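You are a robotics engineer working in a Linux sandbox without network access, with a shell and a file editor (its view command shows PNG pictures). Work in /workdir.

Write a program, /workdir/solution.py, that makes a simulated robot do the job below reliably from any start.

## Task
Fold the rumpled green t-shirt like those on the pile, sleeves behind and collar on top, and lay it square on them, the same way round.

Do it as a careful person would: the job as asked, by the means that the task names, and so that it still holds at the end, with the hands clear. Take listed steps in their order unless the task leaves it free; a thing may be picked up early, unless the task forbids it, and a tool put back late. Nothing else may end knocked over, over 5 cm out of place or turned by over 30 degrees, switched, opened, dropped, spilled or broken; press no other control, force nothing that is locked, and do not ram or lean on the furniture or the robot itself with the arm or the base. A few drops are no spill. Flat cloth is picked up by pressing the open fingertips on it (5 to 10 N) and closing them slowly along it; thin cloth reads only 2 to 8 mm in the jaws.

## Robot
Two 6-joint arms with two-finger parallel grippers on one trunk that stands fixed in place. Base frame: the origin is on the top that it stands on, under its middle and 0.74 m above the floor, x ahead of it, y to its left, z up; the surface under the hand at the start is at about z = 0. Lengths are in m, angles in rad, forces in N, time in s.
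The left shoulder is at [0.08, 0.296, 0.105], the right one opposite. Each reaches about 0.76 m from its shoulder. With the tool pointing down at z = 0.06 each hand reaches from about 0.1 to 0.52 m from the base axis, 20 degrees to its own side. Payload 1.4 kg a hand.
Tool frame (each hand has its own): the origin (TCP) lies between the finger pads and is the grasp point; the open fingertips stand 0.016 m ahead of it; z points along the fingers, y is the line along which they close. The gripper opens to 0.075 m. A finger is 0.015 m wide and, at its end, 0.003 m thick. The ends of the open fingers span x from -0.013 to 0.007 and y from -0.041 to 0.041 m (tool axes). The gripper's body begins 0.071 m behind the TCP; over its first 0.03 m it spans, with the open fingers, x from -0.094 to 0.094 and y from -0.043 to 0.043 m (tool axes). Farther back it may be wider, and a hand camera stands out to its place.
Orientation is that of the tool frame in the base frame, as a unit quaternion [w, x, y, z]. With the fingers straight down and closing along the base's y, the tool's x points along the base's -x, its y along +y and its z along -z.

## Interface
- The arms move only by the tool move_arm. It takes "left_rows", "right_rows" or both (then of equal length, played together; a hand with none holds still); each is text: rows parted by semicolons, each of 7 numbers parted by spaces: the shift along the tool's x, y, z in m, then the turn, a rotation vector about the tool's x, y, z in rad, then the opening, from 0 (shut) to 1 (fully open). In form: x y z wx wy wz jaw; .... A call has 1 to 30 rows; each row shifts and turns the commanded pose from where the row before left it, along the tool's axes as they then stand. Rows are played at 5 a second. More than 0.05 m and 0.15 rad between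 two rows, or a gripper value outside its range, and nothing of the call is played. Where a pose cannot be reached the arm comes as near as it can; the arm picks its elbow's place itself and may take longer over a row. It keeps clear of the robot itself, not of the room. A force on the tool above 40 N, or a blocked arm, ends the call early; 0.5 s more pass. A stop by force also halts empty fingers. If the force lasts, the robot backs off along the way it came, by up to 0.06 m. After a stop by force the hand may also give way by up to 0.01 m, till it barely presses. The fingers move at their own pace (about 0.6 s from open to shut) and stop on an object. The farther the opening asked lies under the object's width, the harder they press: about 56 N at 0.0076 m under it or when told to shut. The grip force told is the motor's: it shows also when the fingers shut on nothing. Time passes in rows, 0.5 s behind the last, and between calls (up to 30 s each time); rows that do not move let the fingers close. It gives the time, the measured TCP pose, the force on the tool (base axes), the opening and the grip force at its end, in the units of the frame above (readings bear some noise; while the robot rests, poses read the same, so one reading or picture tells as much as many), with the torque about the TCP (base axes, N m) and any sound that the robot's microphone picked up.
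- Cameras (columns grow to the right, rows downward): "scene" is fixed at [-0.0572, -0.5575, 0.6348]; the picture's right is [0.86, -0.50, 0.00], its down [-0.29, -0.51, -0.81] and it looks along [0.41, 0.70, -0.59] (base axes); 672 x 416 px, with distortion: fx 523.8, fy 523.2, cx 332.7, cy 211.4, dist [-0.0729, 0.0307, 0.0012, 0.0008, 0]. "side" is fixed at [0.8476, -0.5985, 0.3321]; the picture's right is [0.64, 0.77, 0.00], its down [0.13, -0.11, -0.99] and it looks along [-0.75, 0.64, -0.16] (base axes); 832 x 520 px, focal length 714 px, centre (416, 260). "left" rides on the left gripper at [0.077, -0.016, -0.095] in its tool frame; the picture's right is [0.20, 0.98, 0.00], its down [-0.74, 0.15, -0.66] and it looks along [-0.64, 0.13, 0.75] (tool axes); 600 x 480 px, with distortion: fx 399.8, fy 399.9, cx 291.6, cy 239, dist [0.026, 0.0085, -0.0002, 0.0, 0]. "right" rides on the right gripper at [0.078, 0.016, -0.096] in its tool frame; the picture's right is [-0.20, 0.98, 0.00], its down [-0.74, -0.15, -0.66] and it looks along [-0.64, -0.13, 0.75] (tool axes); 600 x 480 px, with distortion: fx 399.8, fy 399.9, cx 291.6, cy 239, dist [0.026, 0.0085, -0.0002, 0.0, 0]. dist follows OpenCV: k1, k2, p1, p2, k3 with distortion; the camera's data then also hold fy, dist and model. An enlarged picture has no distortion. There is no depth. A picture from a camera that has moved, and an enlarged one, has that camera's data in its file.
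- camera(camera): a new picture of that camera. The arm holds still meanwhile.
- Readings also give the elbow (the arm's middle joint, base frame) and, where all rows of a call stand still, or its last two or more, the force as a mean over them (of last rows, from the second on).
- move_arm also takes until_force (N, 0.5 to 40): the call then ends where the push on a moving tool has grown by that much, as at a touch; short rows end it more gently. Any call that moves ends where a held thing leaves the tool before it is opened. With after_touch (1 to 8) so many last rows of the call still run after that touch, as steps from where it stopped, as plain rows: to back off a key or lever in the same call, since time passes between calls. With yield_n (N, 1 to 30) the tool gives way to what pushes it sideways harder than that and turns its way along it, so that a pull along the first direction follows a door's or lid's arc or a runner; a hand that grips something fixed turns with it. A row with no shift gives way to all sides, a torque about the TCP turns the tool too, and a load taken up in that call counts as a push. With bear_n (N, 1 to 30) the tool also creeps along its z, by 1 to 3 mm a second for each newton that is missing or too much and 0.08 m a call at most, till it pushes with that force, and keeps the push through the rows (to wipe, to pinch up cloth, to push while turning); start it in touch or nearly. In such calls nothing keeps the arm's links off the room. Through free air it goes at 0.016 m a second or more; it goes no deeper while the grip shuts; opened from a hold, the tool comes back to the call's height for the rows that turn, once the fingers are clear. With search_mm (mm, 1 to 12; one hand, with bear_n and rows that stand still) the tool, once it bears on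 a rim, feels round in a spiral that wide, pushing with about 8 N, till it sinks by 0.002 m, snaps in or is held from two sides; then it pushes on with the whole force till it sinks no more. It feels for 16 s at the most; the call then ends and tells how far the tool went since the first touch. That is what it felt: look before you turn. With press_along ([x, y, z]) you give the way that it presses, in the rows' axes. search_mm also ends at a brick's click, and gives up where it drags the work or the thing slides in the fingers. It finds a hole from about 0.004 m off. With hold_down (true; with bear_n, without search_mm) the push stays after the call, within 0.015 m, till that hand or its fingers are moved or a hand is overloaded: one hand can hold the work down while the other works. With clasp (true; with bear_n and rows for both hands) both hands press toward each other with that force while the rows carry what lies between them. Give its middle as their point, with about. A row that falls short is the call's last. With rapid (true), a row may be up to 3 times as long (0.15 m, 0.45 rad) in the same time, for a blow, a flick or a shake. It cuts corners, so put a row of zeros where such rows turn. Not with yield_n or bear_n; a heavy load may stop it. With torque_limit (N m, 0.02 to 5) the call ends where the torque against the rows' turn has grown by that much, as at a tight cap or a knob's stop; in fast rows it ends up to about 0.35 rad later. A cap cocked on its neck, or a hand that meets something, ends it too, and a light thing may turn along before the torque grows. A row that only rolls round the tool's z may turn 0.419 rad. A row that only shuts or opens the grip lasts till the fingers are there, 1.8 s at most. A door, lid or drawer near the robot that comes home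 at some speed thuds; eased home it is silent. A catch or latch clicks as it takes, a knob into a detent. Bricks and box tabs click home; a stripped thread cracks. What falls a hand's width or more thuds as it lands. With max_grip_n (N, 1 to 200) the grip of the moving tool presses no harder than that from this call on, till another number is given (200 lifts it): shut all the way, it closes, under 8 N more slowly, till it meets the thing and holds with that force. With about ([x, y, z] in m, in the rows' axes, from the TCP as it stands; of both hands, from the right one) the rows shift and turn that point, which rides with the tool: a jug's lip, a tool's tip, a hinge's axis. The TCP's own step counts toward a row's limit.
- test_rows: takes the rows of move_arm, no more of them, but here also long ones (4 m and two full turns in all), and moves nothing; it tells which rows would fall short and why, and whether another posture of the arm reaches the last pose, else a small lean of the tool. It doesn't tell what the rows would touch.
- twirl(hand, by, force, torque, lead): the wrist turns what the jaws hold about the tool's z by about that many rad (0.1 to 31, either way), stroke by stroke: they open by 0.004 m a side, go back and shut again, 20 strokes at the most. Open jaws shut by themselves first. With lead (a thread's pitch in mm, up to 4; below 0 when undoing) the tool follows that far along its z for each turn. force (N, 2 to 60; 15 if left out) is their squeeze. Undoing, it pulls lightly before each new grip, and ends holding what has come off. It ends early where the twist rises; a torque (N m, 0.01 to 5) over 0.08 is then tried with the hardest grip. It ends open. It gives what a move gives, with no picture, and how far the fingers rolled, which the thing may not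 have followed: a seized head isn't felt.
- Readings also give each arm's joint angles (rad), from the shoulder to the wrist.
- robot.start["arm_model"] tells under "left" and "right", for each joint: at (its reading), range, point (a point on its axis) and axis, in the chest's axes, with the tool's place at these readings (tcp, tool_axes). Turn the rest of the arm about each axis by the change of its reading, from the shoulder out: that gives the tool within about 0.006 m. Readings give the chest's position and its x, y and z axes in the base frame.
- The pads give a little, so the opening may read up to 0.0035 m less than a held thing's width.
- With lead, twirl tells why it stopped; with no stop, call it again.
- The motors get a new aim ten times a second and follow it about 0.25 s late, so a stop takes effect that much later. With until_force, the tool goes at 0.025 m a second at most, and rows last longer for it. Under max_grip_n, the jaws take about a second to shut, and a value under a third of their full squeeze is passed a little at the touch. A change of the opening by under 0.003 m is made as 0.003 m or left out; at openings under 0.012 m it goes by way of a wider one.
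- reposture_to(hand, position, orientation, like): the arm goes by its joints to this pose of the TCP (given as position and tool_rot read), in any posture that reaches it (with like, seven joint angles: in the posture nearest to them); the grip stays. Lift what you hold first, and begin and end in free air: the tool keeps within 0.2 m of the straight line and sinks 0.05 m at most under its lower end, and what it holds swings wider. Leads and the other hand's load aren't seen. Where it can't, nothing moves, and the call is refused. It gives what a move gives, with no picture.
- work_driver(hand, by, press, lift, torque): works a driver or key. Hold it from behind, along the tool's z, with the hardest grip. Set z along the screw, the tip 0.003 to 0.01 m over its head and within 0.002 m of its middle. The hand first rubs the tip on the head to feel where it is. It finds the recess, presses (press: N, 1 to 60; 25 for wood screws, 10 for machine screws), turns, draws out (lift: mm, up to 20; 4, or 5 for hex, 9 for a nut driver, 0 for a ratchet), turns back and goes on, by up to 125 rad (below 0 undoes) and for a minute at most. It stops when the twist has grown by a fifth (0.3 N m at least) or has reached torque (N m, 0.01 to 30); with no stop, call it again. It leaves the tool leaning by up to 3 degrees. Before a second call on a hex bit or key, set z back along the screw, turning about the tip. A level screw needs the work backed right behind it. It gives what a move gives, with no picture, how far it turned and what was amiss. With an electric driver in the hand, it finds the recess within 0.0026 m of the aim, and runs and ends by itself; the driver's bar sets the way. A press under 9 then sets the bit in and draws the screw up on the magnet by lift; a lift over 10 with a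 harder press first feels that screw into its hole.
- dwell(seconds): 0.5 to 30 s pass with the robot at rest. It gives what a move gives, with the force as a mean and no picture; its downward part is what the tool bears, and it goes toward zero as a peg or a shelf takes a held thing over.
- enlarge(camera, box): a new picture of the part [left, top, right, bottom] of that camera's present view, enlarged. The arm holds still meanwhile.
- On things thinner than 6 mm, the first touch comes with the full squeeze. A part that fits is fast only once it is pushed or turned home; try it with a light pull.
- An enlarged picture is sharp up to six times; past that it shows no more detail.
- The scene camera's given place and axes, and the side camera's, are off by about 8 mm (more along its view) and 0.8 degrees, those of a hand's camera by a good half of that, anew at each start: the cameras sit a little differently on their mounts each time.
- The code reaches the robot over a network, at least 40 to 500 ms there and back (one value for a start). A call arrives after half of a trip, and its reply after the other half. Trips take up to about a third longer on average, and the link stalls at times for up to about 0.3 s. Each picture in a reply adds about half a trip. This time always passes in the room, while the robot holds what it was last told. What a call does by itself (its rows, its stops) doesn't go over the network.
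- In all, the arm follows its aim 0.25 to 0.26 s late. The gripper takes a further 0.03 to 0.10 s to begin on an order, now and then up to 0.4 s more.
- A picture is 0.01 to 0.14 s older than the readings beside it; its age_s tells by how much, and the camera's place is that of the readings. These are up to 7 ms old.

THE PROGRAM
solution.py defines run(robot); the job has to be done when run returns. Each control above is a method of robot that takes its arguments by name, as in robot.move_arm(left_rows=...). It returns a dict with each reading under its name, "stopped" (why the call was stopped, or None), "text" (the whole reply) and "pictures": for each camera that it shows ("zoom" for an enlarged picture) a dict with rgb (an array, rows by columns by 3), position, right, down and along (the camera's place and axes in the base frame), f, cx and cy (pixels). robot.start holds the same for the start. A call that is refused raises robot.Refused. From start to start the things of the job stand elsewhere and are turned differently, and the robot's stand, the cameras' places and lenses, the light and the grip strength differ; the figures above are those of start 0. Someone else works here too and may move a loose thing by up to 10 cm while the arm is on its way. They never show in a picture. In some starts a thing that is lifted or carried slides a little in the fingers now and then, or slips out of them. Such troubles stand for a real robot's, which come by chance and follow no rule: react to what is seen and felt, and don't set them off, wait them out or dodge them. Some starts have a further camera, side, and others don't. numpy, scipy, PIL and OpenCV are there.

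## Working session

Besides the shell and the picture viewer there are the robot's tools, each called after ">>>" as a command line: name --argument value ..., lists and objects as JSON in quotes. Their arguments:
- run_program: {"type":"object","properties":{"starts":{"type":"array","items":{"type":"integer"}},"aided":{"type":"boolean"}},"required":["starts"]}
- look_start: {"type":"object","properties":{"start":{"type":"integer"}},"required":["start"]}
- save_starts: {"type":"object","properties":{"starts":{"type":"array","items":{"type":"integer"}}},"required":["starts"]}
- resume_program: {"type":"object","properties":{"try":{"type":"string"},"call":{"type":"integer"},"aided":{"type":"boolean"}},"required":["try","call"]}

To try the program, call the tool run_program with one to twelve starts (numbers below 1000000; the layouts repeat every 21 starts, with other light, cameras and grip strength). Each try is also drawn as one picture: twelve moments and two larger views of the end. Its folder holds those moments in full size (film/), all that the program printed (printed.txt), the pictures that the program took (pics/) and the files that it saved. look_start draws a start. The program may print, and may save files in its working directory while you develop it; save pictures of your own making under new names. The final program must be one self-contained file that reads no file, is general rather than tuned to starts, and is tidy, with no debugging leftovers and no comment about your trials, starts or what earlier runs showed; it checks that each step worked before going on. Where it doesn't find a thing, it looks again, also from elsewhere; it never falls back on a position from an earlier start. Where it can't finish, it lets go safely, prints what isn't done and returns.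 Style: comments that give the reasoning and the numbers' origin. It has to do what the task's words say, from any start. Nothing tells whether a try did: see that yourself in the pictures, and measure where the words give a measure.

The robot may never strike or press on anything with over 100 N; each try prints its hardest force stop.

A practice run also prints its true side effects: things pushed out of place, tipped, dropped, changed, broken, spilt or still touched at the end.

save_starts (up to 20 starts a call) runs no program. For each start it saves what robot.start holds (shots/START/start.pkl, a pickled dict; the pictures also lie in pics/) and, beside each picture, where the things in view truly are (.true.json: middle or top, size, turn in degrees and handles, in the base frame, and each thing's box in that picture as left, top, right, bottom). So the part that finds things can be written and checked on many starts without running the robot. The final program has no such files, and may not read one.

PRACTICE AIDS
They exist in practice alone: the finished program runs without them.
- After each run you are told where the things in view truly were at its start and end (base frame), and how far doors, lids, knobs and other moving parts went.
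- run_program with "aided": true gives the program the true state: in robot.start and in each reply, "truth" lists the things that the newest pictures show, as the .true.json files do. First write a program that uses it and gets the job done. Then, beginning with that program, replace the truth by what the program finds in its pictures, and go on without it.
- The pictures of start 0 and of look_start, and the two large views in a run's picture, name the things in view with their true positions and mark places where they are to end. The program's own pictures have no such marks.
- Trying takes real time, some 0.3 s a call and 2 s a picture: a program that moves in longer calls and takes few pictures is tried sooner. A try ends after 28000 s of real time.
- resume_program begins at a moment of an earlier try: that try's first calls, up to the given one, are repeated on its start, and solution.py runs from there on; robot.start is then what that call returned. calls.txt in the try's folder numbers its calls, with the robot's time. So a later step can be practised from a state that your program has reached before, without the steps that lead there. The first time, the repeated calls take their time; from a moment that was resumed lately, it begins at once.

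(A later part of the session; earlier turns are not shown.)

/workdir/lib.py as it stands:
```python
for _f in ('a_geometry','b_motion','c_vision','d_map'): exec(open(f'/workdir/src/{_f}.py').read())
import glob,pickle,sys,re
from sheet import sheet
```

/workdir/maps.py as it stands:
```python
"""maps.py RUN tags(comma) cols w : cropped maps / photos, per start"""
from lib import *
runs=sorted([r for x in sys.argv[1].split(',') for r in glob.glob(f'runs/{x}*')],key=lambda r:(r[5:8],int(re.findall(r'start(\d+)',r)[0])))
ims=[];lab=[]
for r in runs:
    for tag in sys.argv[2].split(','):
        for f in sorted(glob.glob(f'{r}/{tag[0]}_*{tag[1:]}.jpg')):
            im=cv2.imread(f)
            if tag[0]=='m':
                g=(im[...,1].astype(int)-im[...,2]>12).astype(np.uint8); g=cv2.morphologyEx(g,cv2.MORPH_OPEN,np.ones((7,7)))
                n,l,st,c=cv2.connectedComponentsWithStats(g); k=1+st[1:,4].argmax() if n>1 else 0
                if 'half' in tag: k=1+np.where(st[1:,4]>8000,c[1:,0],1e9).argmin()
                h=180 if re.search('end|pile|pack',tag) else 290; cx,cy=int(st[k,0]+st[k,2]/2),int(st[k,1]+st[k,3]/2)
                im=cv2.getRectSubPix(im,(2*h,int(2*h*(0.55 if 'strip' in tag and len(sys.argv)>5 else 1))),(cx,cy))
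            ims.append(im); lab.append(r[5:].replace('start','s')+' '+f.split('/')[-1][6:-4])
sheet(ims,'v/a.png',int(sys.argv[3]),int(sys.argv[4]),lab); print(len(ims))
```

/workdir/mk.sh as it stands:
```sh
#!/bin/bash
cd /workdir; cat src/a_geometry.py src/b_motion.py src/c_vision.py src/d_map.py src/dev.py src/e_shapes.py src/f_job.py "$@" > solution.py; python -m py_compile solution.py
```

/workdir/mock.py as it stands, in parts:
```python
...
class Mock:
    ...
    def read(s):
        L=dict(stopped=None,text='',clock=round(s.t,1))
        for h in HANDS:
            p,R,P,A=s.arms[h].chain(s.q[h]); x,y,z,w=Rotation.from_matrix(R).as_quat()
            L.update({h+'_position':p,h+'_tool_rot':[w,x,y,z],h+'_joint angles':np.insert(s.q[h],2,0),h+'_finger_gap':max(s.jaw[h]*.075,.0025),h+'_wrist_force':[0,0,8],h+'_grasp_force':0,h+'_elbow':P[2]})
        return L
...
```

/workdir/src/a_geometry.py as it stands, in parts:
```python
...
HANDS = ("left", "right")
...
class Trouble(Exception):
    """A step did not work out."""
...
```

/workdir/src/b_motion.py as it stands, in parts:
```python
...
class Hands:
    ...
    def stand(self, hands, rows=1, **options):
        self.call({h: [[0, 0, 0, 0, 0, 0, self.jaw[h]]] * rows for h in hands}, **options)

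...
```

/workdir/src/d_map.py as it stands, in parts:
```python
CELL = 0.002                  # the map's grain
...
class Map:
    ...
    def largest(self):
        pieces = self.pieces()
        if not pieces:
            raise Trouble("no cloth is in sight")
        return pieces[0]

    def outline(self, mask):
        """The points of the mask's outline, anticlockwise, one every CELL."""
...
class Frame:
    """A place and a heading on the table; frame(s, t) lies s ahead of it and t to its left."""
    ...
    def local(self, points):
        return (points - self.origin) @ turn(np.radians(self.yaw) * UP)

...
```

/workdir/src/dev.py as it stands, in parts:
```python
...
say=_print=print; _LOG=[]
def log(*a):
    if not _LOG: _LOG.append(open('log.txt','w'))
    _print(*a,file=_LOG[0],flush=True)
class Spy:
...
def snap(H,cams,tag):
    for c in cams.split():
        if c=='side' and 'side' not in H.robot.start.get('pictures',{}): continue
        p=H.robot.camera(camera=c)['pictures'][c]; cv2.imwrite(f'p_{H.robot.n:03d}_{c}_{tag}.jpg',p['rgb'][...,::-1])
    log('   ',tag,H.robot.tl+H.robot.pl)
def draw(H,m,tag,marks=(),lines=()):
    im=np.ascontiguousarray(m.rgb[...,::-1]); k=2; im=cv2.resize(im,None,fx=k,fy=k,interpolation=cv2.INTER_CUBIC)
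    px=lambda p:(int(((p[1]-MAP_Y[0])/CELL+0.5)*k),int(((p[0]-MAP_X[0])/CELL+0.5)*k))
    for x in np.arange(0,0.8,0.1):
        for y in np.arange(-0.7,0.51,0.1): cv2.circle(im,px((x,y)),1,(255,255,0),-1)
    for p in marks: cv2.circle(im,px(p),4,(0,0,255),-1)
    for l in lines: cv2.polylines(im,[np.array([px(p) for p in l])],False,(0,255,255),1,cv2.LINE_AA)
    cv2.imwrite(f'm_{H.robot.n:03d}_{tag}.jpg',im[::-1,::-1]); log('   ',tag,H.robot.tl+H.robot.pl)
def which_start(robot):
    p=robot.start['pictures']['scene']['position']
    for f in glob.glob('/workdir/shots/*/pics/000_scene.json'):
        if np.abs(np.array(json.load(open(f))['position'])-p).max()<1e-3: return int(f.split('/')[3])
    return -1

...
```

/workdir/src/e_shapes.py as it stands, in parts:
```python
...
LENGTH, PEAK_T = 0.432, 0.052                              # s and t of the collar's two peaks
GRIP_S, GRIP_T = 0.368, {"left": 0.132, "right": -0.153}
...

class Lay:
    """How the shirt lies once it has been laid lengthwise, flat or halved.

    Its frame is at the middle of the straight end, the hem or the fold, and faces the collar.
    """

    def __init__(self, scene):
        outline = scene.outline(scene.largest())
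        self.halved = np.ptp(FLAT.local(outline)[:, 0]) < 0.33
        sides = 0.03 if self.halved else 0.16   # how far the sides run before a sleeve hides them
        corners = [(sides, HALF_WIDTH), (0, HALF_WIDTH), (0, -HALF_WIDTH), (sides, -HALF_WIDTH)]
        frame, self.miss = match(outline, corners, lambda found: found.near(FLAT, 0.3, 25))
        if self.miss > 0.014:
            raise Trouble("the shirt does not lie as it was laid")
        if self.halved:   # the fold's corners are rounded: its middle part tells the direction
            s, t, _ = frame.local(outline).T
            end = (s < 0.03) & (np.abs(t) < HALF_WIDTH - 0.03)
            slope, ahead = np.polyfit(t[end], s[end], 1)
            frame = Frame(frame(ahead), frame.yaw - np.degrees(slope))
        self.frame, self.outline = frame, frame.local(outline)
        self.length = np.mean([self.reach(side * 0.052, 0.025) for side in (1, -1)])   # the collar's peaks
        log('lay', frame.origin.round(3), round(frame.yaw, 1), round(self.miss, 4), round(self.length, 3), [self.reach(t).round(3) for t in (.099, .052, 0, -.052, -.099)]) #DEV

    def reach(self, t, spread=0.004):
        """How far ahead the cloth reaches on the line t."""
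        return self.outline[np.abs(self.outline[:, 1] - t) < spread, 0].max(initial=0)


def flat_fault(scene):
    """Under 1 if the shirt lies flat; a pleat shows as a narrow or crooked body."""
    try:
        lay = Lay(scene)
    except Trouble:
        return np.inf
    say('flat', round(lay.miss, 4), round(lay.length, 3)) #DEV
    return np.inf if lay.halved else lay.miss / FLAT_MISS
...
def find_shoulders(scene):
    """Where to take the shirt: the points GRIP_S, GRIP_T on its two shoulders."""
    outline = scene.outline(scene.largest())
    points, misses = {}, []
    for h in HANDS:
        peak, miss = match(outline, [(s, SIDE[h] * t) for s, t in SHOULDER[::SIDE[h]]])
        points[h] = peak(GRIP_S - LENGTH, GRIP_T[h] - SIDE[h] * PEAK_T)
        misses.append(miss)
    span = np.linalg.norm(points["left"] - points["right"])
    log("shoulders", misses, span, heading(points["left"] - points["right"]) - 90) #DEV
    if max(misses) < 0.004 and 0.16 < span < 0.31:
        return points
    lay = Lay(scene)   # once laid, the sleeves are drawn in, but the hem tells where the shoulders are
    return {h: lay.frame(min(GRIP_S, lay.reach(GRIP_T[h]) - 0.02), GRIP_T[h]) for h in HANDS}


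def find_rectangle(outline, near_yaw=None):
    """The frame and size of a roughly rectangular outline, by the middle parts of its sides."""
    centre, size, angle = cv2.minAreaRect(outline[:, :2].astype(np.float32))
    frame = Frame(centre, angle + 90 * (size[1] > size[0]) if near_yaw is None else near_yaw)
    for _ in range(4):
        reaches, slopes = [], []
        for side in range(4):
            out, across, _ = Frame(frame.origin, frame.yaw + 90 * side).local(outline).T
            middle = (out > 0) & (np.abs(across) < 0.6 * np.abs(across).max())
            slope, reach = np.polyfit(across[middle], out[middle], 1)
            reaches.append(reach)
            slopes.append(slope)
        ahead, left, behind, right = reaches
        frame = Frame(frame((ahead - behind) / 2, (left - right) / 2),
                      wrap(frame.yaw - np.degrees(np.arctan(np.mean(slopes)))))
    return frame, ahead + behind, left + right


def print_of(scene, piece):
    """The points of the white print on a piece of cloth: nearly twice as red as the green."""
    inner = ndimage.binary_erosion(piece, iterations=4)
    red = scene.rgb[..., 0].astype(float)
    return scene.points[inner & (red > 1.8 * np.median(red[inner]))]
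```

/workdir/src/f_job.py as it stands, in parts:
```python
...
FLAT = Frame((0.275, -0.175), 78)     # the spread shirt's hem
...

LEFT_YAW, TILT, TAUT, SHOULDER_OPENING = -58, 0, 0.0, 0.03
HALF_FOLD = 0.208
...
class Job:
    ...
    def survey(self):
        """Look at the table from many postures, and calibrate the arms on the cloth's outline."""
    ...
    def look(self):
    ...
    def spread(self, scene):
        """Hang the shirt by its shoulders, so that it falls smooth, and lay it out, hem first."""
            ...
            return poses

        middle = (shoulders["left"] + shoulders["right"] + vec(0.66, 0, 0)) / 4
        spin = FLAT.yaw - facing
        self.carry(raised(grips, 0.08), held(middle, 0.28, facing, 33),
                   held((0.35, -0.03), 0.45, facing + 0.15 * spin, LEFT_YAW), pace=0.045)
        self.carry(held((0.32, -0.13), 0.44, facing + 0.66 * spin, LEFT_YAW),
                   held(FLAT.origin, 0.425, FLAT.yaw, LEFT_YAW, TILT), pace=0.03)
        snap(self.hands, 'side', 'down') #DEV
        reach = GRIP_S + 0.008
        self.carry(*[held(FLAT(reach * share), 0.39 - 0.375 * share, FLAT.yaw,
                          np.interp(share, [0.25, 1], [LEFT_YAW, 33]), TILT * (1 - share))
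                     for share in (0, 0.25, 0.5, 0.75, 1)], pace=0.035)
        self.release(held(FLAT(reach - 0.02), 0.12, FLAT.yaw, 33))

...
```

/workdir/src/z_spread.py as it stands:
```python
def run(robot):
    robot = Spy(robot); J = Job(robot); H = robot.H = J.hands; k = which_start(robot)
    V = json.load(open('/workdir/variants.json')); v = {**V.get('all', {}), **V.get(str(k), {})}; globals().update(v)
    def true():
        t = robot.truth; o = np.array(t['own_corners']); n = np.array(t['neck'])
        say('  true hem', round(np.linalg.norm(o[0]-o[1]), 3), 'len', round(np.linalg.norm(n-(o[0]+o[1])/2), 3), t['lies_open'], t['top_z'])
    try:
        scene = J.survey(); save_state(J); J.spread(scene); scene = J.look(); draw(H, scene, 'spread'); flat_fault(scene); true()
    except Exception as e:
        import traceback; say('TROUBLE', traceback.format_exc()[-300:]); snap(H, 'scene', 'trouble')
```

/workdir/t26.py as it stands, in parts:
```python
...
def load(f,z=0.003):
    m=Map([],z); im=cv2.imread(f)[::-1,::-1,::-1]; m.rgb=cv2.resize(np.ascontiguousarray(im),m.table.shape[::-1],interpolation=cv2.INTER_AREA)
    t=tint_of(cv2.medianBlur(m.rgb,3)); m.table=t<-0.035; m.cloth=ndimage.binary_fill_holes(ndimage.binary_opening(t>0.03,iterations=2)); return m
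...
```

>>> run_program --starts '[9,10,23,17,30,2,38,16,19,1]' --aided true

```text
start 9: the program ran to its end; ended at 118 s after 59 calls; force stops 0; side effects: none; picture: runs/038_start9/film.png
truly, at the start (base frame, m): green t-shirt middle [0.221, -0.092, 0.009], its own corners (two of the hem, then the upper outer ends) [[0.087, 0.056, 0.002], [0.09, -0.184, 0.002], [0.199, -0.3, 0.002], [0.354, 0.102, 0.003]], the middle of its top edge [0.378, -0.162, 0.002], 64% lying open; folded green t-shirt middle [0.198, -0.517, 0.031], turned -89.0 degrees; folded green t-shirt middle [0.209, -0.524, 0.01], turned -91.0 degrees
truly, at the end (base frame, m): green t-shirt middle [0.314, 0.06, 0.006], its own corners (two of the hem, then the upper outer ends) [[0.134, -0.127, 0.008], [0.361, -0.17, 0.014], [0.516, 0.068, 0.017], [0.187, 0.175, 0.001]], the middle of its top edge [0.356, 0.231, 0.002], 82% lying open; folded green t-shirt middle [0.198, -0.517, 0.031], turned -89.0 degrees; folded green t-shirt middle [0.209, -0.524, 0.01], turned -91.0 degrees
state 31
gaps 0.0031 0.0029
  true hem 0.231 len 0.395 0.82 0.028

start 10: the program ran to its end; ended at 111 s after 56 calls; force stops 0; side effects: none; picture: runs/038_start10/film.png
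truly, at the start (base frame, m): green t-shirt middle [0.291, 0.029, 0.009], its own corners (two of the hem, then the upper outer ends) [[0.136, 0.155, 0.002], [0.176, -0.082, 0.002], [0.302, -0.179, 0.002], [0.392, 0.242, 0.003]], the middle of its top edge [0.457, -0.016, 0.002], 64% lying open; folded green t-shirt middle [0.298, -0.417, 0.031], turned -89.0 degrees; folded green t-shirt middle [0.309, -0.424, 0.01], turned -91.0 degrees
truly, at the end (base frame, m): green t-shirt middle [0.309, 0.055, 0.005], its own corners (two of the hem, then the upper outer ends) [[0.106, -0.134, 0.004], [0.421, -0.198, 0.004], [0.529, 0.076, 0.016], [0.179, 0.162, 0.001]], the middle of its top edge [0.35, 0.25, 0.002], 93% lying open; folded green t-shirt middle [0.298, -0.417, 0.031], turned -89.0 degrees; folded green t-shirt middle [0.309, -0.424, 0.01], turned -91.0 degrees
state 31
gaps 0.0031 0.0034
flat 0.0025 0.431
  true hem 0.321 len 0.425 0.93 0.028

start 23: the program ran to its end; ended at 108 s after 58 calls; force stops 0; side effects: none; picture: runs/038_start23/film.png
truly, at the start (base frame, m): green t-shirt middle [0.291, -0.058, 0.009], its own corners (two of the hem, then the upper outer ends) [[0.174, 0.104, 0.002], [0.151, -0.135, 0.002], [0.247, -0.262, 0.002], [0.444, 0.121, 0.003]], the middle of its top edge [0.44, -0.145, 0.002], 63% lying open; folded green t-shirt middle [0.248, -0.467, 0.031], turned -89.0 degrees; folded green t-shirt middle [0.259, -0.474, 0.01], turned -91.0 degrees
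truly, at the end (base frame, m): green t-shirt middle [0.324, 0.061, 0.005], its own corners (two of the hem, then the upper outer ends) [[0.117, -0.123, 0.002], [0.43, -0.195, 0.005], [0.545, 0.076, 0.002], [0.196, 0.185, 0.001]], the middle of its top edge [0.373, 0.255, 0.002], 94% lying open; folded green t-shirt middle [0.248, -0.467, 0.031], turned -89.0 degrees; folded green t-shirt middle [0.259, -0.474, 0.01], turned -91.0 degrees
state 31
gaps 0.0034 0.0036
flat 0.0039 0.425
  true hem 0.321 len 0.426 0.94 0.034

start 17: the program ran to its end; ended at 124 s after 59 calls; force stops 0; side effects: none; picture: runs/038_start17/film.png
truly, at the start (base frame, m): green t-shirt middle [0.279, -0.172, 0.009], its own corners (two of the hem, then the upper outer ends) [[0.107, -0.072, 0.002], [0.182, -0.3, 0.002], [0.322, -0.377, 0.002], [0.347, 0.054, 0.003]], the middle of its top edge [0.45, -0.191, 0.002], 64% lying open; folded green t-shirt middle [0.198, -0.517, 0.031], turned -89.0 degrees
truly, at the end (base frame, m): green t-shirt middle [0.331, 0.037, 0.005], its own corners (two of the hem, then the upper outer ends) [[0.119, -0.136, 0.009], [0.432, -0.211, 0.012], [0.58, 0.077, 0.006], [0.138, 0.148, 0.014]], the middle of its top edge [0.373, 0.205, 0.004], 90% lying open; folded green t-shirt middle [0.198, -0.517, 0.031], turned -89.0 degrees; folded green t-shirt middle [0.209, -0.524, 0.01], turned -91.0 degrees
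state 31
gaps 0.0023 0.0023
flat 0.0011 0.402
  true hem 0.322 len 0.391 0.9 0.027

start 30: the program ran to its end; ended at 108 s after 58 calls; force stops 0; side effects: none; picture: runs/038_start30/film.png
truly, at the start (base frame, m): green t-shirt middle [0.221, -0.092, 0.009], its own corners (two of the hem, then the upper outer ends) [[0.087, 0.056, 0.002], [0.09, -0.184, 0.002], [0.199, -0.3, 0.002], [0.354, 0.102, 0.003]], the middle of its top edge [0.378, -0.162, 0.002], 64% lying open; folded green t-shirt middle [0.198, -0.517, 0.031], turned -89.0 degrees; folded green t-shirt middle [0.209, -0.524, 0.01], turned -91.0 degrees
truly, at the end (base frame, m): green t-shirt middle [0.325, 0.048, 0.005], its own corners (two of the hem, then the upper outer ends) [[0.13, -0.141, 0.002], [0.436, -0.199, 0.01], [0.489, 0.07, 0.032], [0.193, 0.169, 0.001]], the middle of its top edge [0.36, 0.226, 0.005], 90% lying open; folded green t-shirt middle [0.198, -0.517, 0.031], turned -89.0 degrees; folded green t-shirt middle [0.209, -0.524, 0.01], turned -91.0 degrees
state 31
gaps 0.0024 0.0028
flat 0.0021 0.41
  true hem 0.312 len 0.403 0.9 0.035

start 2: the program ran to its end; ended at 115 s after 59 calls; force stops 0; side effects: none; picture: runs/038_start2/film.png
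truly, at the start (base frame, m): green t-shirt middle [0.291, -0.058, 0.009], its own corners (two of the hem, then the upper outer ends) [[0.174, 0.104, 0.002], [0.151, -0.135, 0.002], [0.247, -0.262, 0.002], [0.444, 0.121, 0.003]], the middle of its top edge [0.44, -0.145, 0.002], 63% lying open; folded green t-shirt middle [0.248, -0.467, 0.031], turned -89.0 degrees; folded green t-shirt middle [0.259, -0.474, 0.01], turned -91.0 degrees
truly, at the end (base frame, m): green t-shirt middle [0.319, 0.058, 0.005], its own corners (two of the hem, then the upper outer ends) [[0.117, -0.131, 0.002], [0.433, -0.193, 0.003], [0.537, 0.081, 0.002], [0.19, 0.169, 0.001]], the middle of its top edge [0.363, 0.235, 0.002], 91% lying open; folded green t-shirt middle [0.248, -0.467, 0.031], turned -89.0 degrees; folded green t-shirt middle [0.259, -0.474, 0.01], turned -91.0 degrees
state 31
gaps 0.003 0.0036
flat 0.0022 0.42
  true hem 0.322 len 0.407 0.91 0.032

start 38: the program ran to its end; ended at 105 s after 56 calls; force stops 0; side effects: none; picture: runs/038_start38/film.png
truly, at the start (base frame, m): green t-shirt middle [0.279, -0.172, 0.009], its own corners (two of the hem, then the upper outer ends) [[0.107, -0.072, 0.002], [0.182, -0.3, 0.002], [0.322, -0.377, 0.002], [0.347, 0.054, 0.003]], the middle of its top edge [0.45, -0.191, 0.002], 64% lying open; folded green t-shirt middle [0.198, -0.517, 0.031], turned -89.0 degrees
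truly, at the end (base frame, m): green t-shirt middle [0.321, 0.042, 0.006], its own corners (two of the hem, then the upper outer ends) [[0.109, -0.134, 0.002], [0.424, -0.206, 0.004], [0.567, 0.073, 0.01], [0.146, 0.154, 0.024]], the middle of its top edge [0.372, 0.201, 0.002], 90% lying open; folded green t-shirt middle [0.198, -0.517, 0.031], turned -89.0 degrees; folded green t-shirt middle [0.209, -0.524, 0.01], turned -91.0 degrees
state 31
gaps 0.0023 0.0021
flat 0.0019 0.403
  true hem 0.323 len 0.386 0.9 0.04

start 16: the program ran to its end; ended at 121 s after 56 calls; force stops 0; side effects: none; picture: runs/038_start16/film.png
truly, at the start (base frame, m): green t-shirt middle [0.282, 0.003, 0.009], its own corners (two of the hem, then the upper outer ends) [[0.173, 0.17, 0.002], [0.138, -0.067, 0.002], [0.227, -0.199, 0.002], [0.444, 0.174, 0.003]], the middle of its top edge [0.425, -0.092, 0.002], 64% lying open; folded green t-shirt middle [0.298, -0.417, 0.031], turned -89.0 degrees; folded green t-shirt middle [0.309, -0.424, 0.01], turned -91.0 degrees
truly, at the end (base frame, m): green t-shirt middle [0.313, 0.054, 0.004], its own corners (two of the hem, then the upper outer ends) [[0.115, -0.138, 0.002], [0.424, -0.198, 0.013], [0.523, 0.105, 0.001], [0.165, 0.175, 0.001]], the middle of its top edge [0.352, 0.244, 0.002], 95% lying open; folded green t-shirt middle [0.298, -0.417, 0.031], turned -89.0 degrees; folded green t-shirt middle [0.309, -0.424, 0.01], turned -91.0 degrees
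state 31
gaps 0.0023 0.0035
flat 0.0021 0.431
  true hem 0.315 len 0.42 0.95 0.026

start 19: the program ran to its end; ended at 108 s after 59 calls; force stops 0; side effects: none; picture: runs/038_start19/film.png
truly, at the start (base frame, m): green t-shirt middle [0.3, 0.038, 0.009], its own corners (two of the hem, then the upper outer ends) [[0.129, 0.14, 0.002], [0.202, -0.089, 0.002], [0.341, -0.167, 0.002], [0.37, 0.263, 0.003]], the middle of its top edge [0.471, 0.017, 0.002], 64% lying open; folded green t-shirt middle [0.298, -0.417, 0.031], turned -89.0 degrees; folded green t-shirt middle [0.309, -0.424, 0.01], turned -91.0 degrees
truly, at the end (base frame, m): green t-shirt middle [0.335, 0.056, 0.005], its own corners (two of the hem, then the upper outer ends) [[0.133, -0.133, 0.002], [0.447, -0.195, 0.004], [0.556, 0.078, 0.001], [0.212, 0.176, 0.001]], the middle of its top edge [0.375, 0.244, 0.003], 91% lying open; folded green t-shirt middle [0.298, -0.417, 0.031], turned -89.0 degrees
state 31
gaps 0.0031 0.0034
flat 0.0023 0.422
  true hem 0.32 len 0.417 0.91 0.031

start 1: the program ran to its end; ended at 105 s after 57 calls; force stops 0; side effects: none; picture: runs/038_start1/film.png
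truly, at the start (base frame, m): green t-shirt middle [0.238, 0.058, 0.009], its own corners (two of the hem, then the upper outer ends) [[0.043, 0.021, 0.002], [0.248, -0.102, 0.002], [0.404, -0.069, 0.002], [0.142, 0.273, 0.003]], the middle of its top edge [0.38, 0.155, 0.002], 63% lying open; folded green t-shirt middle [0.506, -0.296, 0.031], turned -44.0 degrees; folded green t-shirt middle [0.519, -0.294, 0.01], turned -46.0 degrees
truly, at the end (base frame, m): green t-shirt middle [0.324, 0.053, 0.006], its own corners (two of the hem, then the upper outer ends) [[0.128, -0.121, 0.012], [0.417, -0.195, 0.003], [0.567, 0.085, 0.01], [0.197, 0.149, 0.001]], the middle of its top edge [0.363, 0.239, 0.002], 88% lying open; folded green t-shirt middle [0.506, -0.296, 0.031], turned -44.0 degrees; folded green t-shirt middle [0.519, -0.294, 0.01], turned -46.0 degrees
state 31
gaps 0.0034 0.0021
flat 0.0065 0.407
  true hem 0.298 len 0.407 0.88 0.027
```

```bash
cd /workdir
python maps.py 038 mspread,pside_down 6 290
```

```text
20
```

View /workdir/v/a.png

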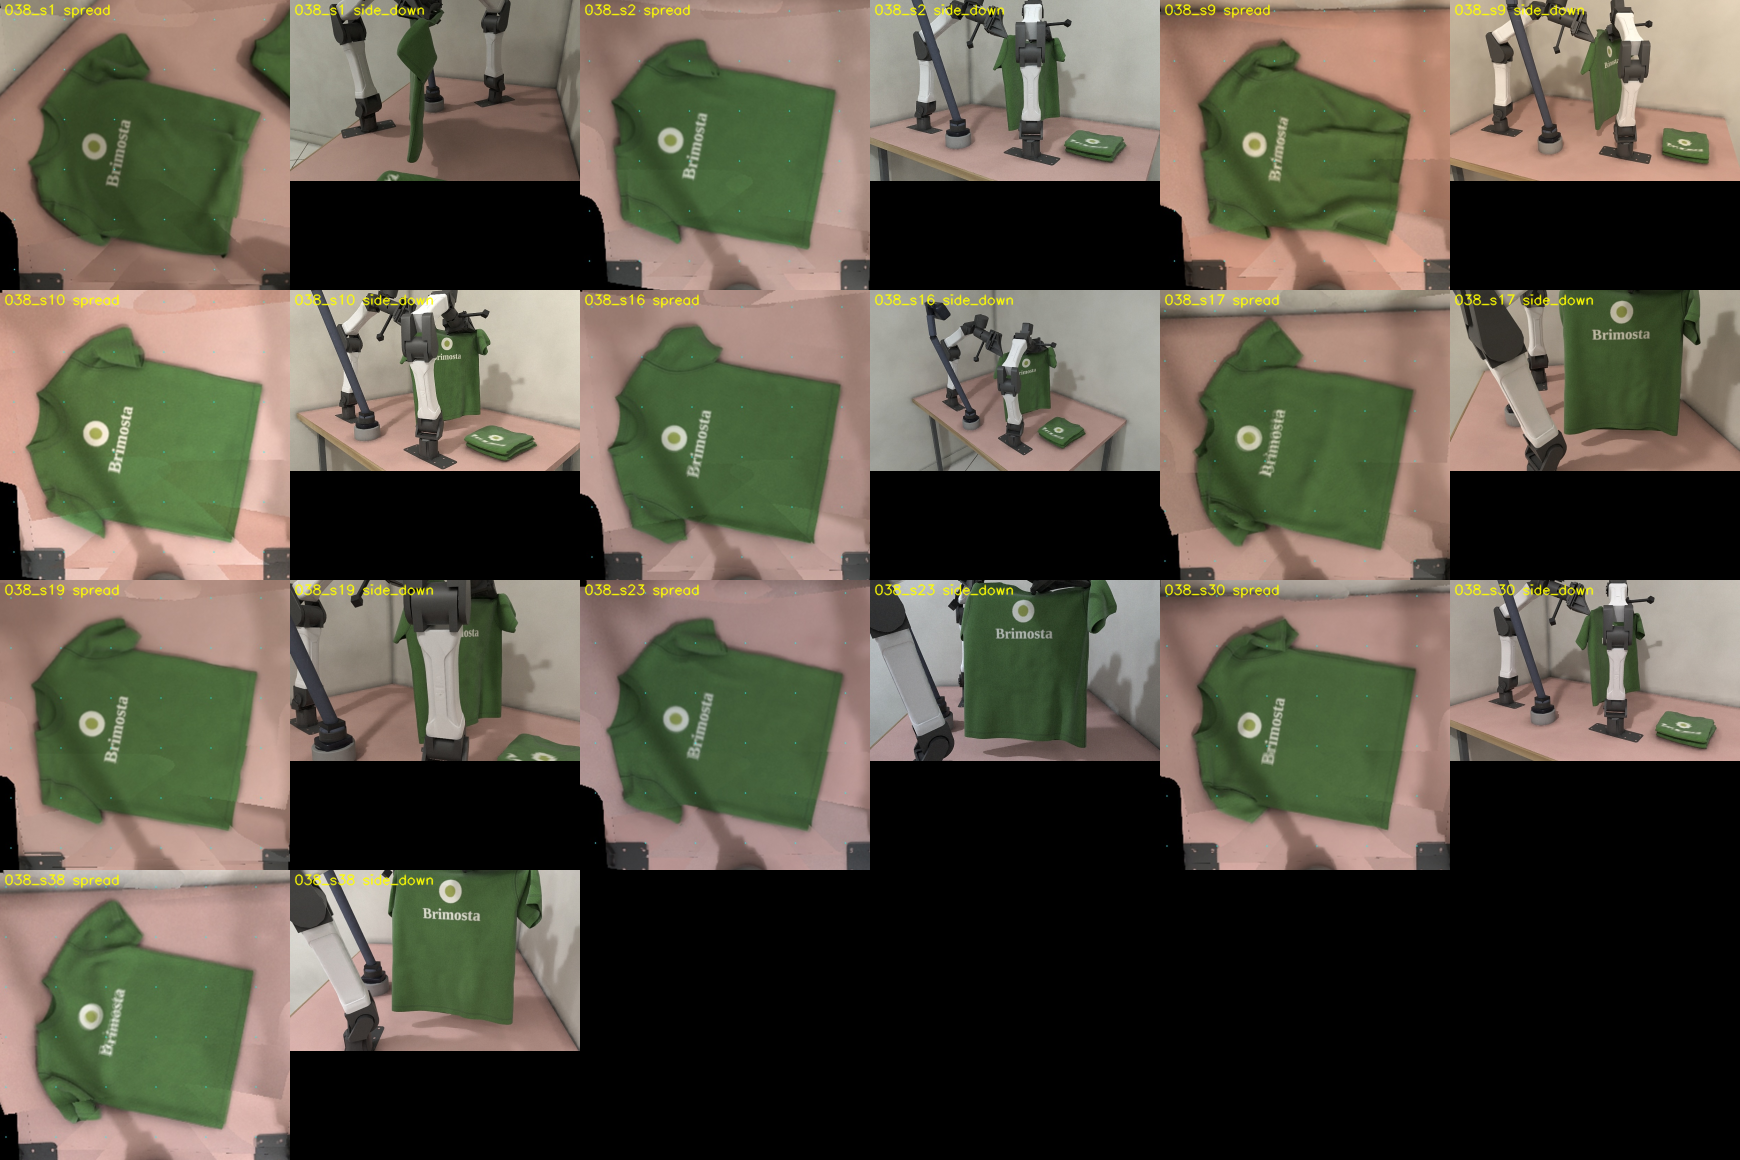

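```bash
cd /workdir && for s in 1 2 9 10 16 17 19 23 30 38; do echo s$s; grep -B1 -A1 "^    down" runs/038_start$s/log.txt | sed 's/c \[\[.*\]\] own/own/; s/open.*//' | cut -c1-170; done
```

```text
s1
[45] 29s t=83.1 n=13   | l [ 157 -141  430] F[ 2  2 -2] g2.9/23 | r [ 420 -210  434] F[-1 -1  0] g2.1/29
    down own [[130, -158, 46], [407, -260, 66], [430, -275, 368], [204, -138, 317]] neck [285, -139, 443] 
[47] 72s t=89.4 n=27   | l [218 217  20] F[ 3 -1  1] g2.9/24 | r [500 158  16] F[-6 -8 -1] g1.9/28
s2
[47] 64s t=91.8 n=16   | l [ 158 -142  429] F[ 4 -3  4] g3.0/26 | r [ 423 -208  427] F[1 1 2] g3.3/27
    down own [[116, -166, 53], [404, -259, 62], [461, -243, 378], [188, -119, 323]] neck [279, -128, 402] 
[49] 65s t=98.3 n=27   | l [217 216  21] F[ 1 -1  1] g2.7/23 | r [499 161  21] F[-5 -7  1] g3.3/26
s9
[47] 42s t=94.4 n=15   | l [ 157 -140  432] F[ 2 -2  4] g3.1/24 | r [ 423 -209  430] F[-2 -1 -2] g2.4/21
    down own [[116, -163, 57], [420, -243, 70], [400, -257, 364], [179, -120, 326]] neck [285, -125, 458] 
[49] 52s t=101.3 n=27   | l [218 215  18] F[1 0 0] g2.9/22 | r [501 161  18] F[-1 -2  0] g2.4/22
s10
[44] 51s t=87.8 n=15   | l [ 156 -141  429] F[ 3 -2  4] g2.9/27 | r [ 425 -209  425] F[-2 -2 -2] g3.2/28
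    down own [[114, -172, 52], [407, -253, 62], [448, -267, 377], [174, -130, 314]] neck [281, -120, 429] 
[46] 48s t=94.3 n=27   | l [221 217  23] F[ 2 -2  2] g2.9/26 | r [499 156  20] F[-4 -5  0] g3.2/27
s16
[44] 51s t=95.5 n=16   | l [ 153 -141  427] F[ 1  3 -3] g2.0/28 | r [ 423 -207  425] F[2 0 2] g3.1/26
    down own [[114, -173, 53], [394, -266, 62], [456, -237, 378], [174, -124, 331]] neck [279, -127, 413] 
[46] 82s t=102.3 n=27   | l [223 216  22] F[ 1 -1  1] g2.0/28 | r [504 154  21] F[-6 -7  0] g3.1/26
s17
[47] 28s t=97.9 n=14   | l [ 156 -139  428] F[ 0  3 -6] g2.0/24 | r [ 424 -205  428] F[-1 -1  0] g2.0/22
    down own [[125, -182, 52], [407, -274, 64], [408, -284, 368], [159, -81, 335]] neck [289, -126, 411] 
[49] 37s t=104.7 n=27   | l [217 212  19] F[1 0 1] g2.0/24 | r [503 160  18] F[-5 -6  0] g2.0/22
s19
[47] 30s t=86.5 n=14   | l [ 155 -142  431] F[ 3  2 -2] g3.1/27 | r [ 422 -209  431] F[0 1 3] g3.1/26
    down own [[124, -175, 52], [412, -246, 57], [472, -252, 370], [189, -119, 322]] neck [295, -123, 435] 
[49] 76s t=92.8 n=27   | l [220 215  20] F[-1 -1  2] g2.9/27 | r [501 159  17] F[-5 -5  0] g3.1/26
s23
[46] 62s t=85.8 n=16   | l [ 154 -143  426] F[ 4 -2  4] g3.1/25 | r [ 421 -208  428] F[-1  0  1] g3.4/26
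    down own [[117, -167, 52], [402, -260, 63], [459, -241, 377], [176, -116, 323]] neck [281, -120, 409] 
[48] 57s t=92.1 n=27   | l [222 218  22] F[ 3 -3  2] g3.1/24 | r [506 157  19] F[3 3 0] g3.4/25
s30
[46] 37s t=86.3 n=15   | l [ 153 -141  433] F[ 2 -1  3] g2.0/23 | r [ 422 -207  428] F[-1 -1 -1] g2.4/23
    down own [[118, -166, 57], [414, -255, 67], [391, -251, 363], [158, -80, 343]] neck [286, -124, 439] 
[48] 67s t=92.6 n=27   | l [222 215  14] F[ 2 -2  1] g2.0/22 | r [501 155  17] F[-5 -5  1] g2.4/23
s38
[44] 32s t=82.5 n=14   | l [ 154 -141  432] F[ 1  2 -3] g2.3/26 | r [ 424 -207  428] F[0 0 2] g2.3/26
    down own [[117, -199, 55], [429, -236, 67], [434, -279, 374], [141, -99, 325]] neck [277, -132, 416] 
[46] 71s t=88.9 n=27   | l [218 218  20] F[-3  0  0] g2.1/25 | r [502 156  18] F[-3 -5  0] g2.1/26
```

```bash
cd /workdir && python - <<'E'
p='src/e_shapes.py'; s=open(p).read()
a=s.index("    lay = Lay(scene)   # once laid"); b=s.index("def find_rectangle")
s=s[:a]+'''    # Once the shirt has been laid its sleeves are drawn in, but the print shows its middle line.
    printed = print_of(scene, scene.largest())
    log('print', len(printed)) #DEV
    if len(printed) * CELL ** 2 < 0.001:
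        raise Trouble("the shirt's shoulders cannot be made out")
    chest = Frame(printed.mean(0), FLAT.yaw)
    return {h: chest(reach(chest.local(outline), GRIP_T[h]) - 0.02, GRIP_T[h]) for h in HANDS}


'''+s[b:]
a=s.index("\n    def reach(self"); b=s.index("def flat_fault")
s=s[:a]+"\n\n"+s[b:]
s=s.replace('''class Lay:''','''def reach(outline, t, spread=0.004):
    """How far ahead an outline of points (s, t) reaches on the line t."""
    return outline[np.abs(outline[:, 1] - t) < spread, 0].max(initial=0)


class Lay:''')
s=s.replace("self.reach(side * 0.052, 0.025) for side in (1, -1)])   # the collar's peaks","reach(self.outline, t, 0.025) for t in (PEAK_T, -PEAK_T)])").replace("[self.reach(t).round(3)","[reach(self.outline, t).round(3)")
open(p,'w').write(s)
p='src/f_job.py'; s=open(p).read()
s=s.replace("""        snap(self.hands, 'side', 'down') #DEV
        reach = GRIP_S + 0.008
""","""        self.hands.stand(HANDS, PAUSE)   # the hem swings out
        log('    down', self.hands.robot.tl) #DEV
        end = GRIP_S + 0.008
""").replace("FLAT(reach * share)","FLAT(end * share)").replace("FLAT(reach - 0.02)","FLAT(end - 0.02)").replace("        snap(self.hands, 'scene side', 'up') #DEV\n","")
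s=s.replace("LEFT_YAW, TILT, TAUT","PAUSE = 10\nLEFT_YAW, TILT, TAUT")
open(p,'w').write(s)
open('src/z_spread.py','w').write('''def run(robot):
    robot = Spy(robot); J = Job(robot); H = robot.H = J.hands; k = which_start(robot)
    V = json.load(open('/workdir/variants.json')); vs = V.get(str(k), V['all'])
    def true():
        t = robot.truth; o = np.array(t['own_corners']); n = np.array(t['neck'])
        say('  true hem', round(np.linalg.norm(o[0]-o[1]), 3), 'len', round(np.linalg.norm(n-(o[0]+o[1])/2), 3), t['lies_open'], t['top_z'])
    try:
        scene = J.survey()
        for v in vs:
            globals().update(v); J.spread(scene); scene = J.look(); flat_fault(scene); true(); draw(H, scene, 'spread', find_shoulders(scene).values())
    except Exception as e:
        import traceback; say('TROUBLE', traceback.format_exc()[-300:]); snap(H, 'scene', 'trouble')
''')
E
echo '{"all":[{},{},{}]}' > variants.json; ./mk.sh src/z_spread.py; grep -n "reach" src/e_shapes.py | head
```

```text
15:def reach(outline, t, spread=0.004):
16:    """How far ahead an outline of points (s, t) reaches on the line t."""
40:        self.length = np.mean([reach(self.outline, t, 0.025) for t in (PEAK_T, -PEAK_T)])
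41:        log('lay', frame.origin.round(3), round(frame.yaw, 1), round(self.miss, 4), round(self.length, 3), [reach(self.outline, t).round(3) for t in (.099, .052, 0, -.052, -.099)]) #DEV
83:    return {h: chest(reach(chest.local(outline), GRIP_T[h]) - 0.02, GRIP_T[h]) for h in HANDS}
91:        reaches, slopes = [], []
95:            slope, reach = np.polyfit(across[middle], out[middle], 1)
96:            reaches.append(reach)
98:        ahead, left, behind, right = reaches
```

>>> run_program --starts '[9,1,30,22,17,8]' --aided true

```text
start 9: the program ran to its end; ended at 232 s after 115 calls; force stops 0; side effects: none; picture: runs/039_start9/film.png
truly, at the start (base frame, m): green t-shirt middle [0.221, -0.092, 0.009], its own corners (two of the hem, then the upper outer ends) [[0.087, 0.056, 0.002], [0.09, -0.184, 0.002], [0.199, -0.3, 0.002], [0.354, 0.102, 0.003]], the middle of its top edge [0.378, -0.162, 0.002], 64% lying open; folded green t-shirt middle [0.198, -0.517, 0.031], turned -89.0 degrees; folded green t-shirt middle [0.209, -0.524, 0.01], turned -91.0 degrees
truly, at the end (base frame, m): green t-shirt middle [0.307, 0.067, 0.005], its own corners (two of the hem, then the upper outer ends) [[0.086, -0.099, 0.002], [0.383, -0.193, 0.01], [0.503, 0.074, 0.001], [0.176, 0.203, 0.001]], the middle of its top edge [0.373, 0.247, 0.002], 91% lying open; folded green t-shirt middle [0.198, -0.517, 0.031], turned -89.0 degrees; folded green t-shirt middle [0.209, -0.524, 0.01], turned -91.0 degrees
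gaps 0.0034 0.0029
flat 0.0115 0.407
  true hem 0.281 len 0.411 0.89 0.025
gaps 0.0031 0.0029
flat 0.0034 0.42
  true hem 0.316 len 0.419 0.93 0.031
gaps 0.0036 0.0034
flat 0.0047 0.415
  true hem 0.312 len 0.417 0.91 0.029

start 1: the program ran to its end; ended at 203 s after 108 calls; force stops 0; side effects: none; picture: runs/039_start1/film.png
truly, at the start (base frame, m): green t-shirt middle [0.238, 0.058, 0.009], its own corners (two of the hem, then the upper outer ends) [[0.043, 0.021, 0.002], [0.248, -0.102, 0.002], [0.404, -0.069, 0.002], [0.142, 0.273, 0.003]], the middle of its top edge [0.38, 0.155, 0.002], 63% lying open; folded green t-shirt middle [0.506, -0.296, 0.031], turned -44.0 degrees; folded green t-shirt middle [0.519, -0.294, 0.01], turned -46.0 degrees
truly, at the end (base frame, m): green t-shirt middle [0.32, 0.061, 0.005], its own corners (two of the hem, then the upper outer ends) [[0.104, -0.111, 0.013], [0.406, -0.195, 0.002], [0.557, 0.12, 0.001], [0.195, 0.2, 0.001]], the middle of its top edge [0.382, 0.23, 0.002], 90% lying open; folded green t-shirt middle [0.506, -0.296, 0.031], turned -44.0 degrees; folded green t-shirt middle [0.519, -0.294, 0.01], turned -46.0 degrees
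gaps 0.003 0.0021
flat 0.0054 0.415
  true hem 0.297 len 0.416 0.9 0.03
gaps 0.0038 0.0027
flat 0.0039 0.418
  true hem 0.312 len 0.409 0.91 0.031
gaps 0.004 0.0035
flat 0.0016 0.411
  true hem 0.314 len 0.404 0.9 0.036

start 30: the program ran to its end; ended at 210 s after 108 calls; force stops 0; side effects: none; picture: runs/039_start30/film.png
truly, at the start (base frame, m): green t-shirt middle [0.221, -0.092, 0.009], its own corners (two of the hem, then the upper outer ends) [[0.087, 0.056, 0.002], [0.09, -0.184, 0.002], [0.199, -0.3, 0.002], [0.354, 0.102, 0.003]], the middle of its top edge [0.378, -0.162, 0.002], 64% lying open; folded green t-shirt middle [0.198, -0.517, 0.031], turned -89.0 degrees; folded green t-shirt middle [0.209, -0.524, 0.01], turned -91.0 degrees
truly, at the end (base frame, m): green t-shirt middle [0.319, 0.055, 0.006], its own corners (two of the hem, then the upper outer ends) [[0.112, -0.112, 0.002], [0.399, -0.202, 0.009], [0.474, 0.068, 0.028], [0.167, 0.185, 0.001]], the middle of its top edge [0.375, 0.225, 0.002], 89% lying open; folded green t-shirt middle [0.198, -0.517, 0.031], turned -89.0 degrees; folded green t-shirt middle [0.209, -0.524, 0.01], turned -91.0 degrees
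gaps 0.0016 0.0028
flat 0.0027 0.406
  true hem 0.307 len 0.394 0.88 0.035
gaps 0.0036 0.004
flat 0.002 0.401
  true hem 0.302 len 0.4 0.89 0.029
gaps 0.0036 0.004
flat 0.0022 0.399
  true hem 0.301 len 0.4 0.89 0.028

start 22: the program ran to its end; ended at 220 s after 110 calls; force stops 0; side effects: none; picture: runs/039_start22/film.png
truly, at the start (base frame, m): green t-shirt middle [0.238, 0.058, 0.009], its own corners (two of the hem, then the upper outer ends) [[0.043, 0.021, 0.002], [0.248, -0.102, 0.002], [0.404, -0.069, 0.002], [0.142, 0.273, 0.003]], the middle of its top edge [0.38, 0.155, 0.002], 63% lying open; folded green t-shirt middle [0.506, -0.296, 0.031], turned -44.0 degrees; folded green t-shirt middle [0.519, -0.294, 0.01], turned -46.0 degrees
truly, at the end (base frame, m): green t-shirt middle [0.323, 0.061, 0.006], its own corners (two of the hem, then the upper outer ends) [[0.124, -0.132, 0.002], [0.442, -0.186, 0.002], [0.53, 0.093, 0.004], [0.203, 0.171, 0.001]], the middle of its top edge [0.369, 0.233, 0.003], 89% lying open; folded green t-shirt middle [0.506, -0.296, 0.031], turned -44.0 degrees; folded green t-shirt middle [0.519, -0.294, 0.01], turned -46.0 degrees
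gaps 0.0029 0.0022
flat 0.0033 0.421
  true hem 0.318 len 0.421 0.93 0.027
gaps 0.0034 0.0022
flat 0.0033 0.413
  true hem 0.314 len 0.406 0.92 0.029
gaps 0.0037 0.003
flat 0.0021 0.406
  true hem 0.323 len 0.401 0.89 0.035

start 17: the program ran to its end; ended at 234 s after 109 calls; force stops 0; side effects: none; picture: runs/039_start17/film.png
truly, at the start (base frame, m): green t-shirt middle [0.279, -0.172, 0.009], its own corners (two of the hem, then the upper outer ends) [[0.107, -0.072, 0.002], [0.182, -0.3, 0.002], [0.322, -0.377, 0.002], [0.347, 0.054, 0.003]], the middle of its top edge [0.45, -0.191, 0.002], 64% lying open; folded green t-shirt middle [0.198, -0.517, 0.031], turned -89.0 degrees
truly, at the end (base frame, m): green t-shirt middle [0.318, 0.049, 0.005], its own corners (two of the hem, then the upper outer ends) [[0.107, -0.127, 0.013], [0.411, -0.206, 0.003], [0.57, 0.088, 0.001], [0.164, 0.166, 0.001]], the middle of its top edge [0.371, 0.227, 0.005], 92% lying open; folded green t-shirt middle [0.198, -0.517, 0.031], turned -89.0 degrees; folded green t-shirt middle [0.209, -0.524, 0.01], turned -91.0 degrees
gaps 0.0031 0.0023
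flat 0.0038 0.421
  true hem 0.321 len 0.417 0.94 0.035
gaps 0.0031 0.0023
flat 0.003 0.418
  true hem 0.312 len 0.414 0.94 0.031
gaps 0.0035 0.0027
flat 0.003 0.415
  true hem 0.314 len 0.409 0.92 0.036

start 8: the program ran to its end; ended at 203 s after 114 calls; force stops 0; side effects: none; picture: runs/039_start8/film.png
truly, at the start (base frame, m): green t-shirt middle [0.244, -0.036, 0.009], its own corners (two of the hem, then the upper outer ends) [[0.055, -0.098, 0.002], [0.275, -0.193, 0.002], [0.425, -0.14, 0.002], [0.119, 0.164, 0.003]], the middle of its top edge [0.371, 0.08, 0.002], 64% lying open; folded green t-shirt middle [0.506, -0.296, 0.031], turned -44.0 degrees; folded green t-shirt middle [0.519, -0.294, 0.01], turned -46.0 degrees
truly, at the end (base frame, m): green t-shirt middle [0.315, 0.055, 0.005], its own corners (two of the hem, then the upper outer ends) [[0.106, -0.131, 0.002], [0.417, -0.193, 0.014], [0.56, 0.125, 0.002], [0.184, 0.18, 0.001]], the middle of its top edge [0.355, 0.228, 0.003], 91% lying open; folded green t-shirt middle [0.506, -0.296, 0.031], turned -44.0 degrees; folded green t-shirt middle [0.519, -0.294, 0.01], turned -46.0 degrees
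gaps 0.0024 0.0022
flat 0.0018 0.424
  true hem 0.32 len 0.415 0.94 0.038
gaps 0.0031 0.0029
flat 0.0024 0.416
  true hem 0.324 len 0.408 0.92 0.036
gaps 0.0034 0.0036
flat 0.0018 0.409
  true hem 0.317 len 0.401 0.91 0.027
```

```bash
cd /workdir && python maps.py 039 mspread 6 290; grep -h "^print\|^shoulders" runs/039_start9/log.txt | cut -c1-150
```

```text
18
shoulders [np.float64(0.001238642876435116), np.float64(0.00127644794196745)] 0.22931560713726357 -19.92377540103874
shoulders [np.float64(0.005930833868357391), np.float64(0.004988956974390789)] 0.07359535793446724 -93.26621931608959
print 858
shoulders [np.float64(0.005930833868357391), np.float64(0.004988956974390789)] 0.07359535793446724 -93.26621931608959
print 858
shoulders [np.float64(0.006901661127692341), np.float64(0.006394171263605241)] 0.1269081348536803 23.090396291856564
print 928
shoulders [np.float64(0.006901661127692341), np.float64(0.006394171263605241)] 0.1269081348536803 23.090396291856564
print 928
shoulders [np.float64(0.0066982492512966734), np.float64(0.006030584612433382)] 0.12660235107041198 19.537622534284523
print 899
```

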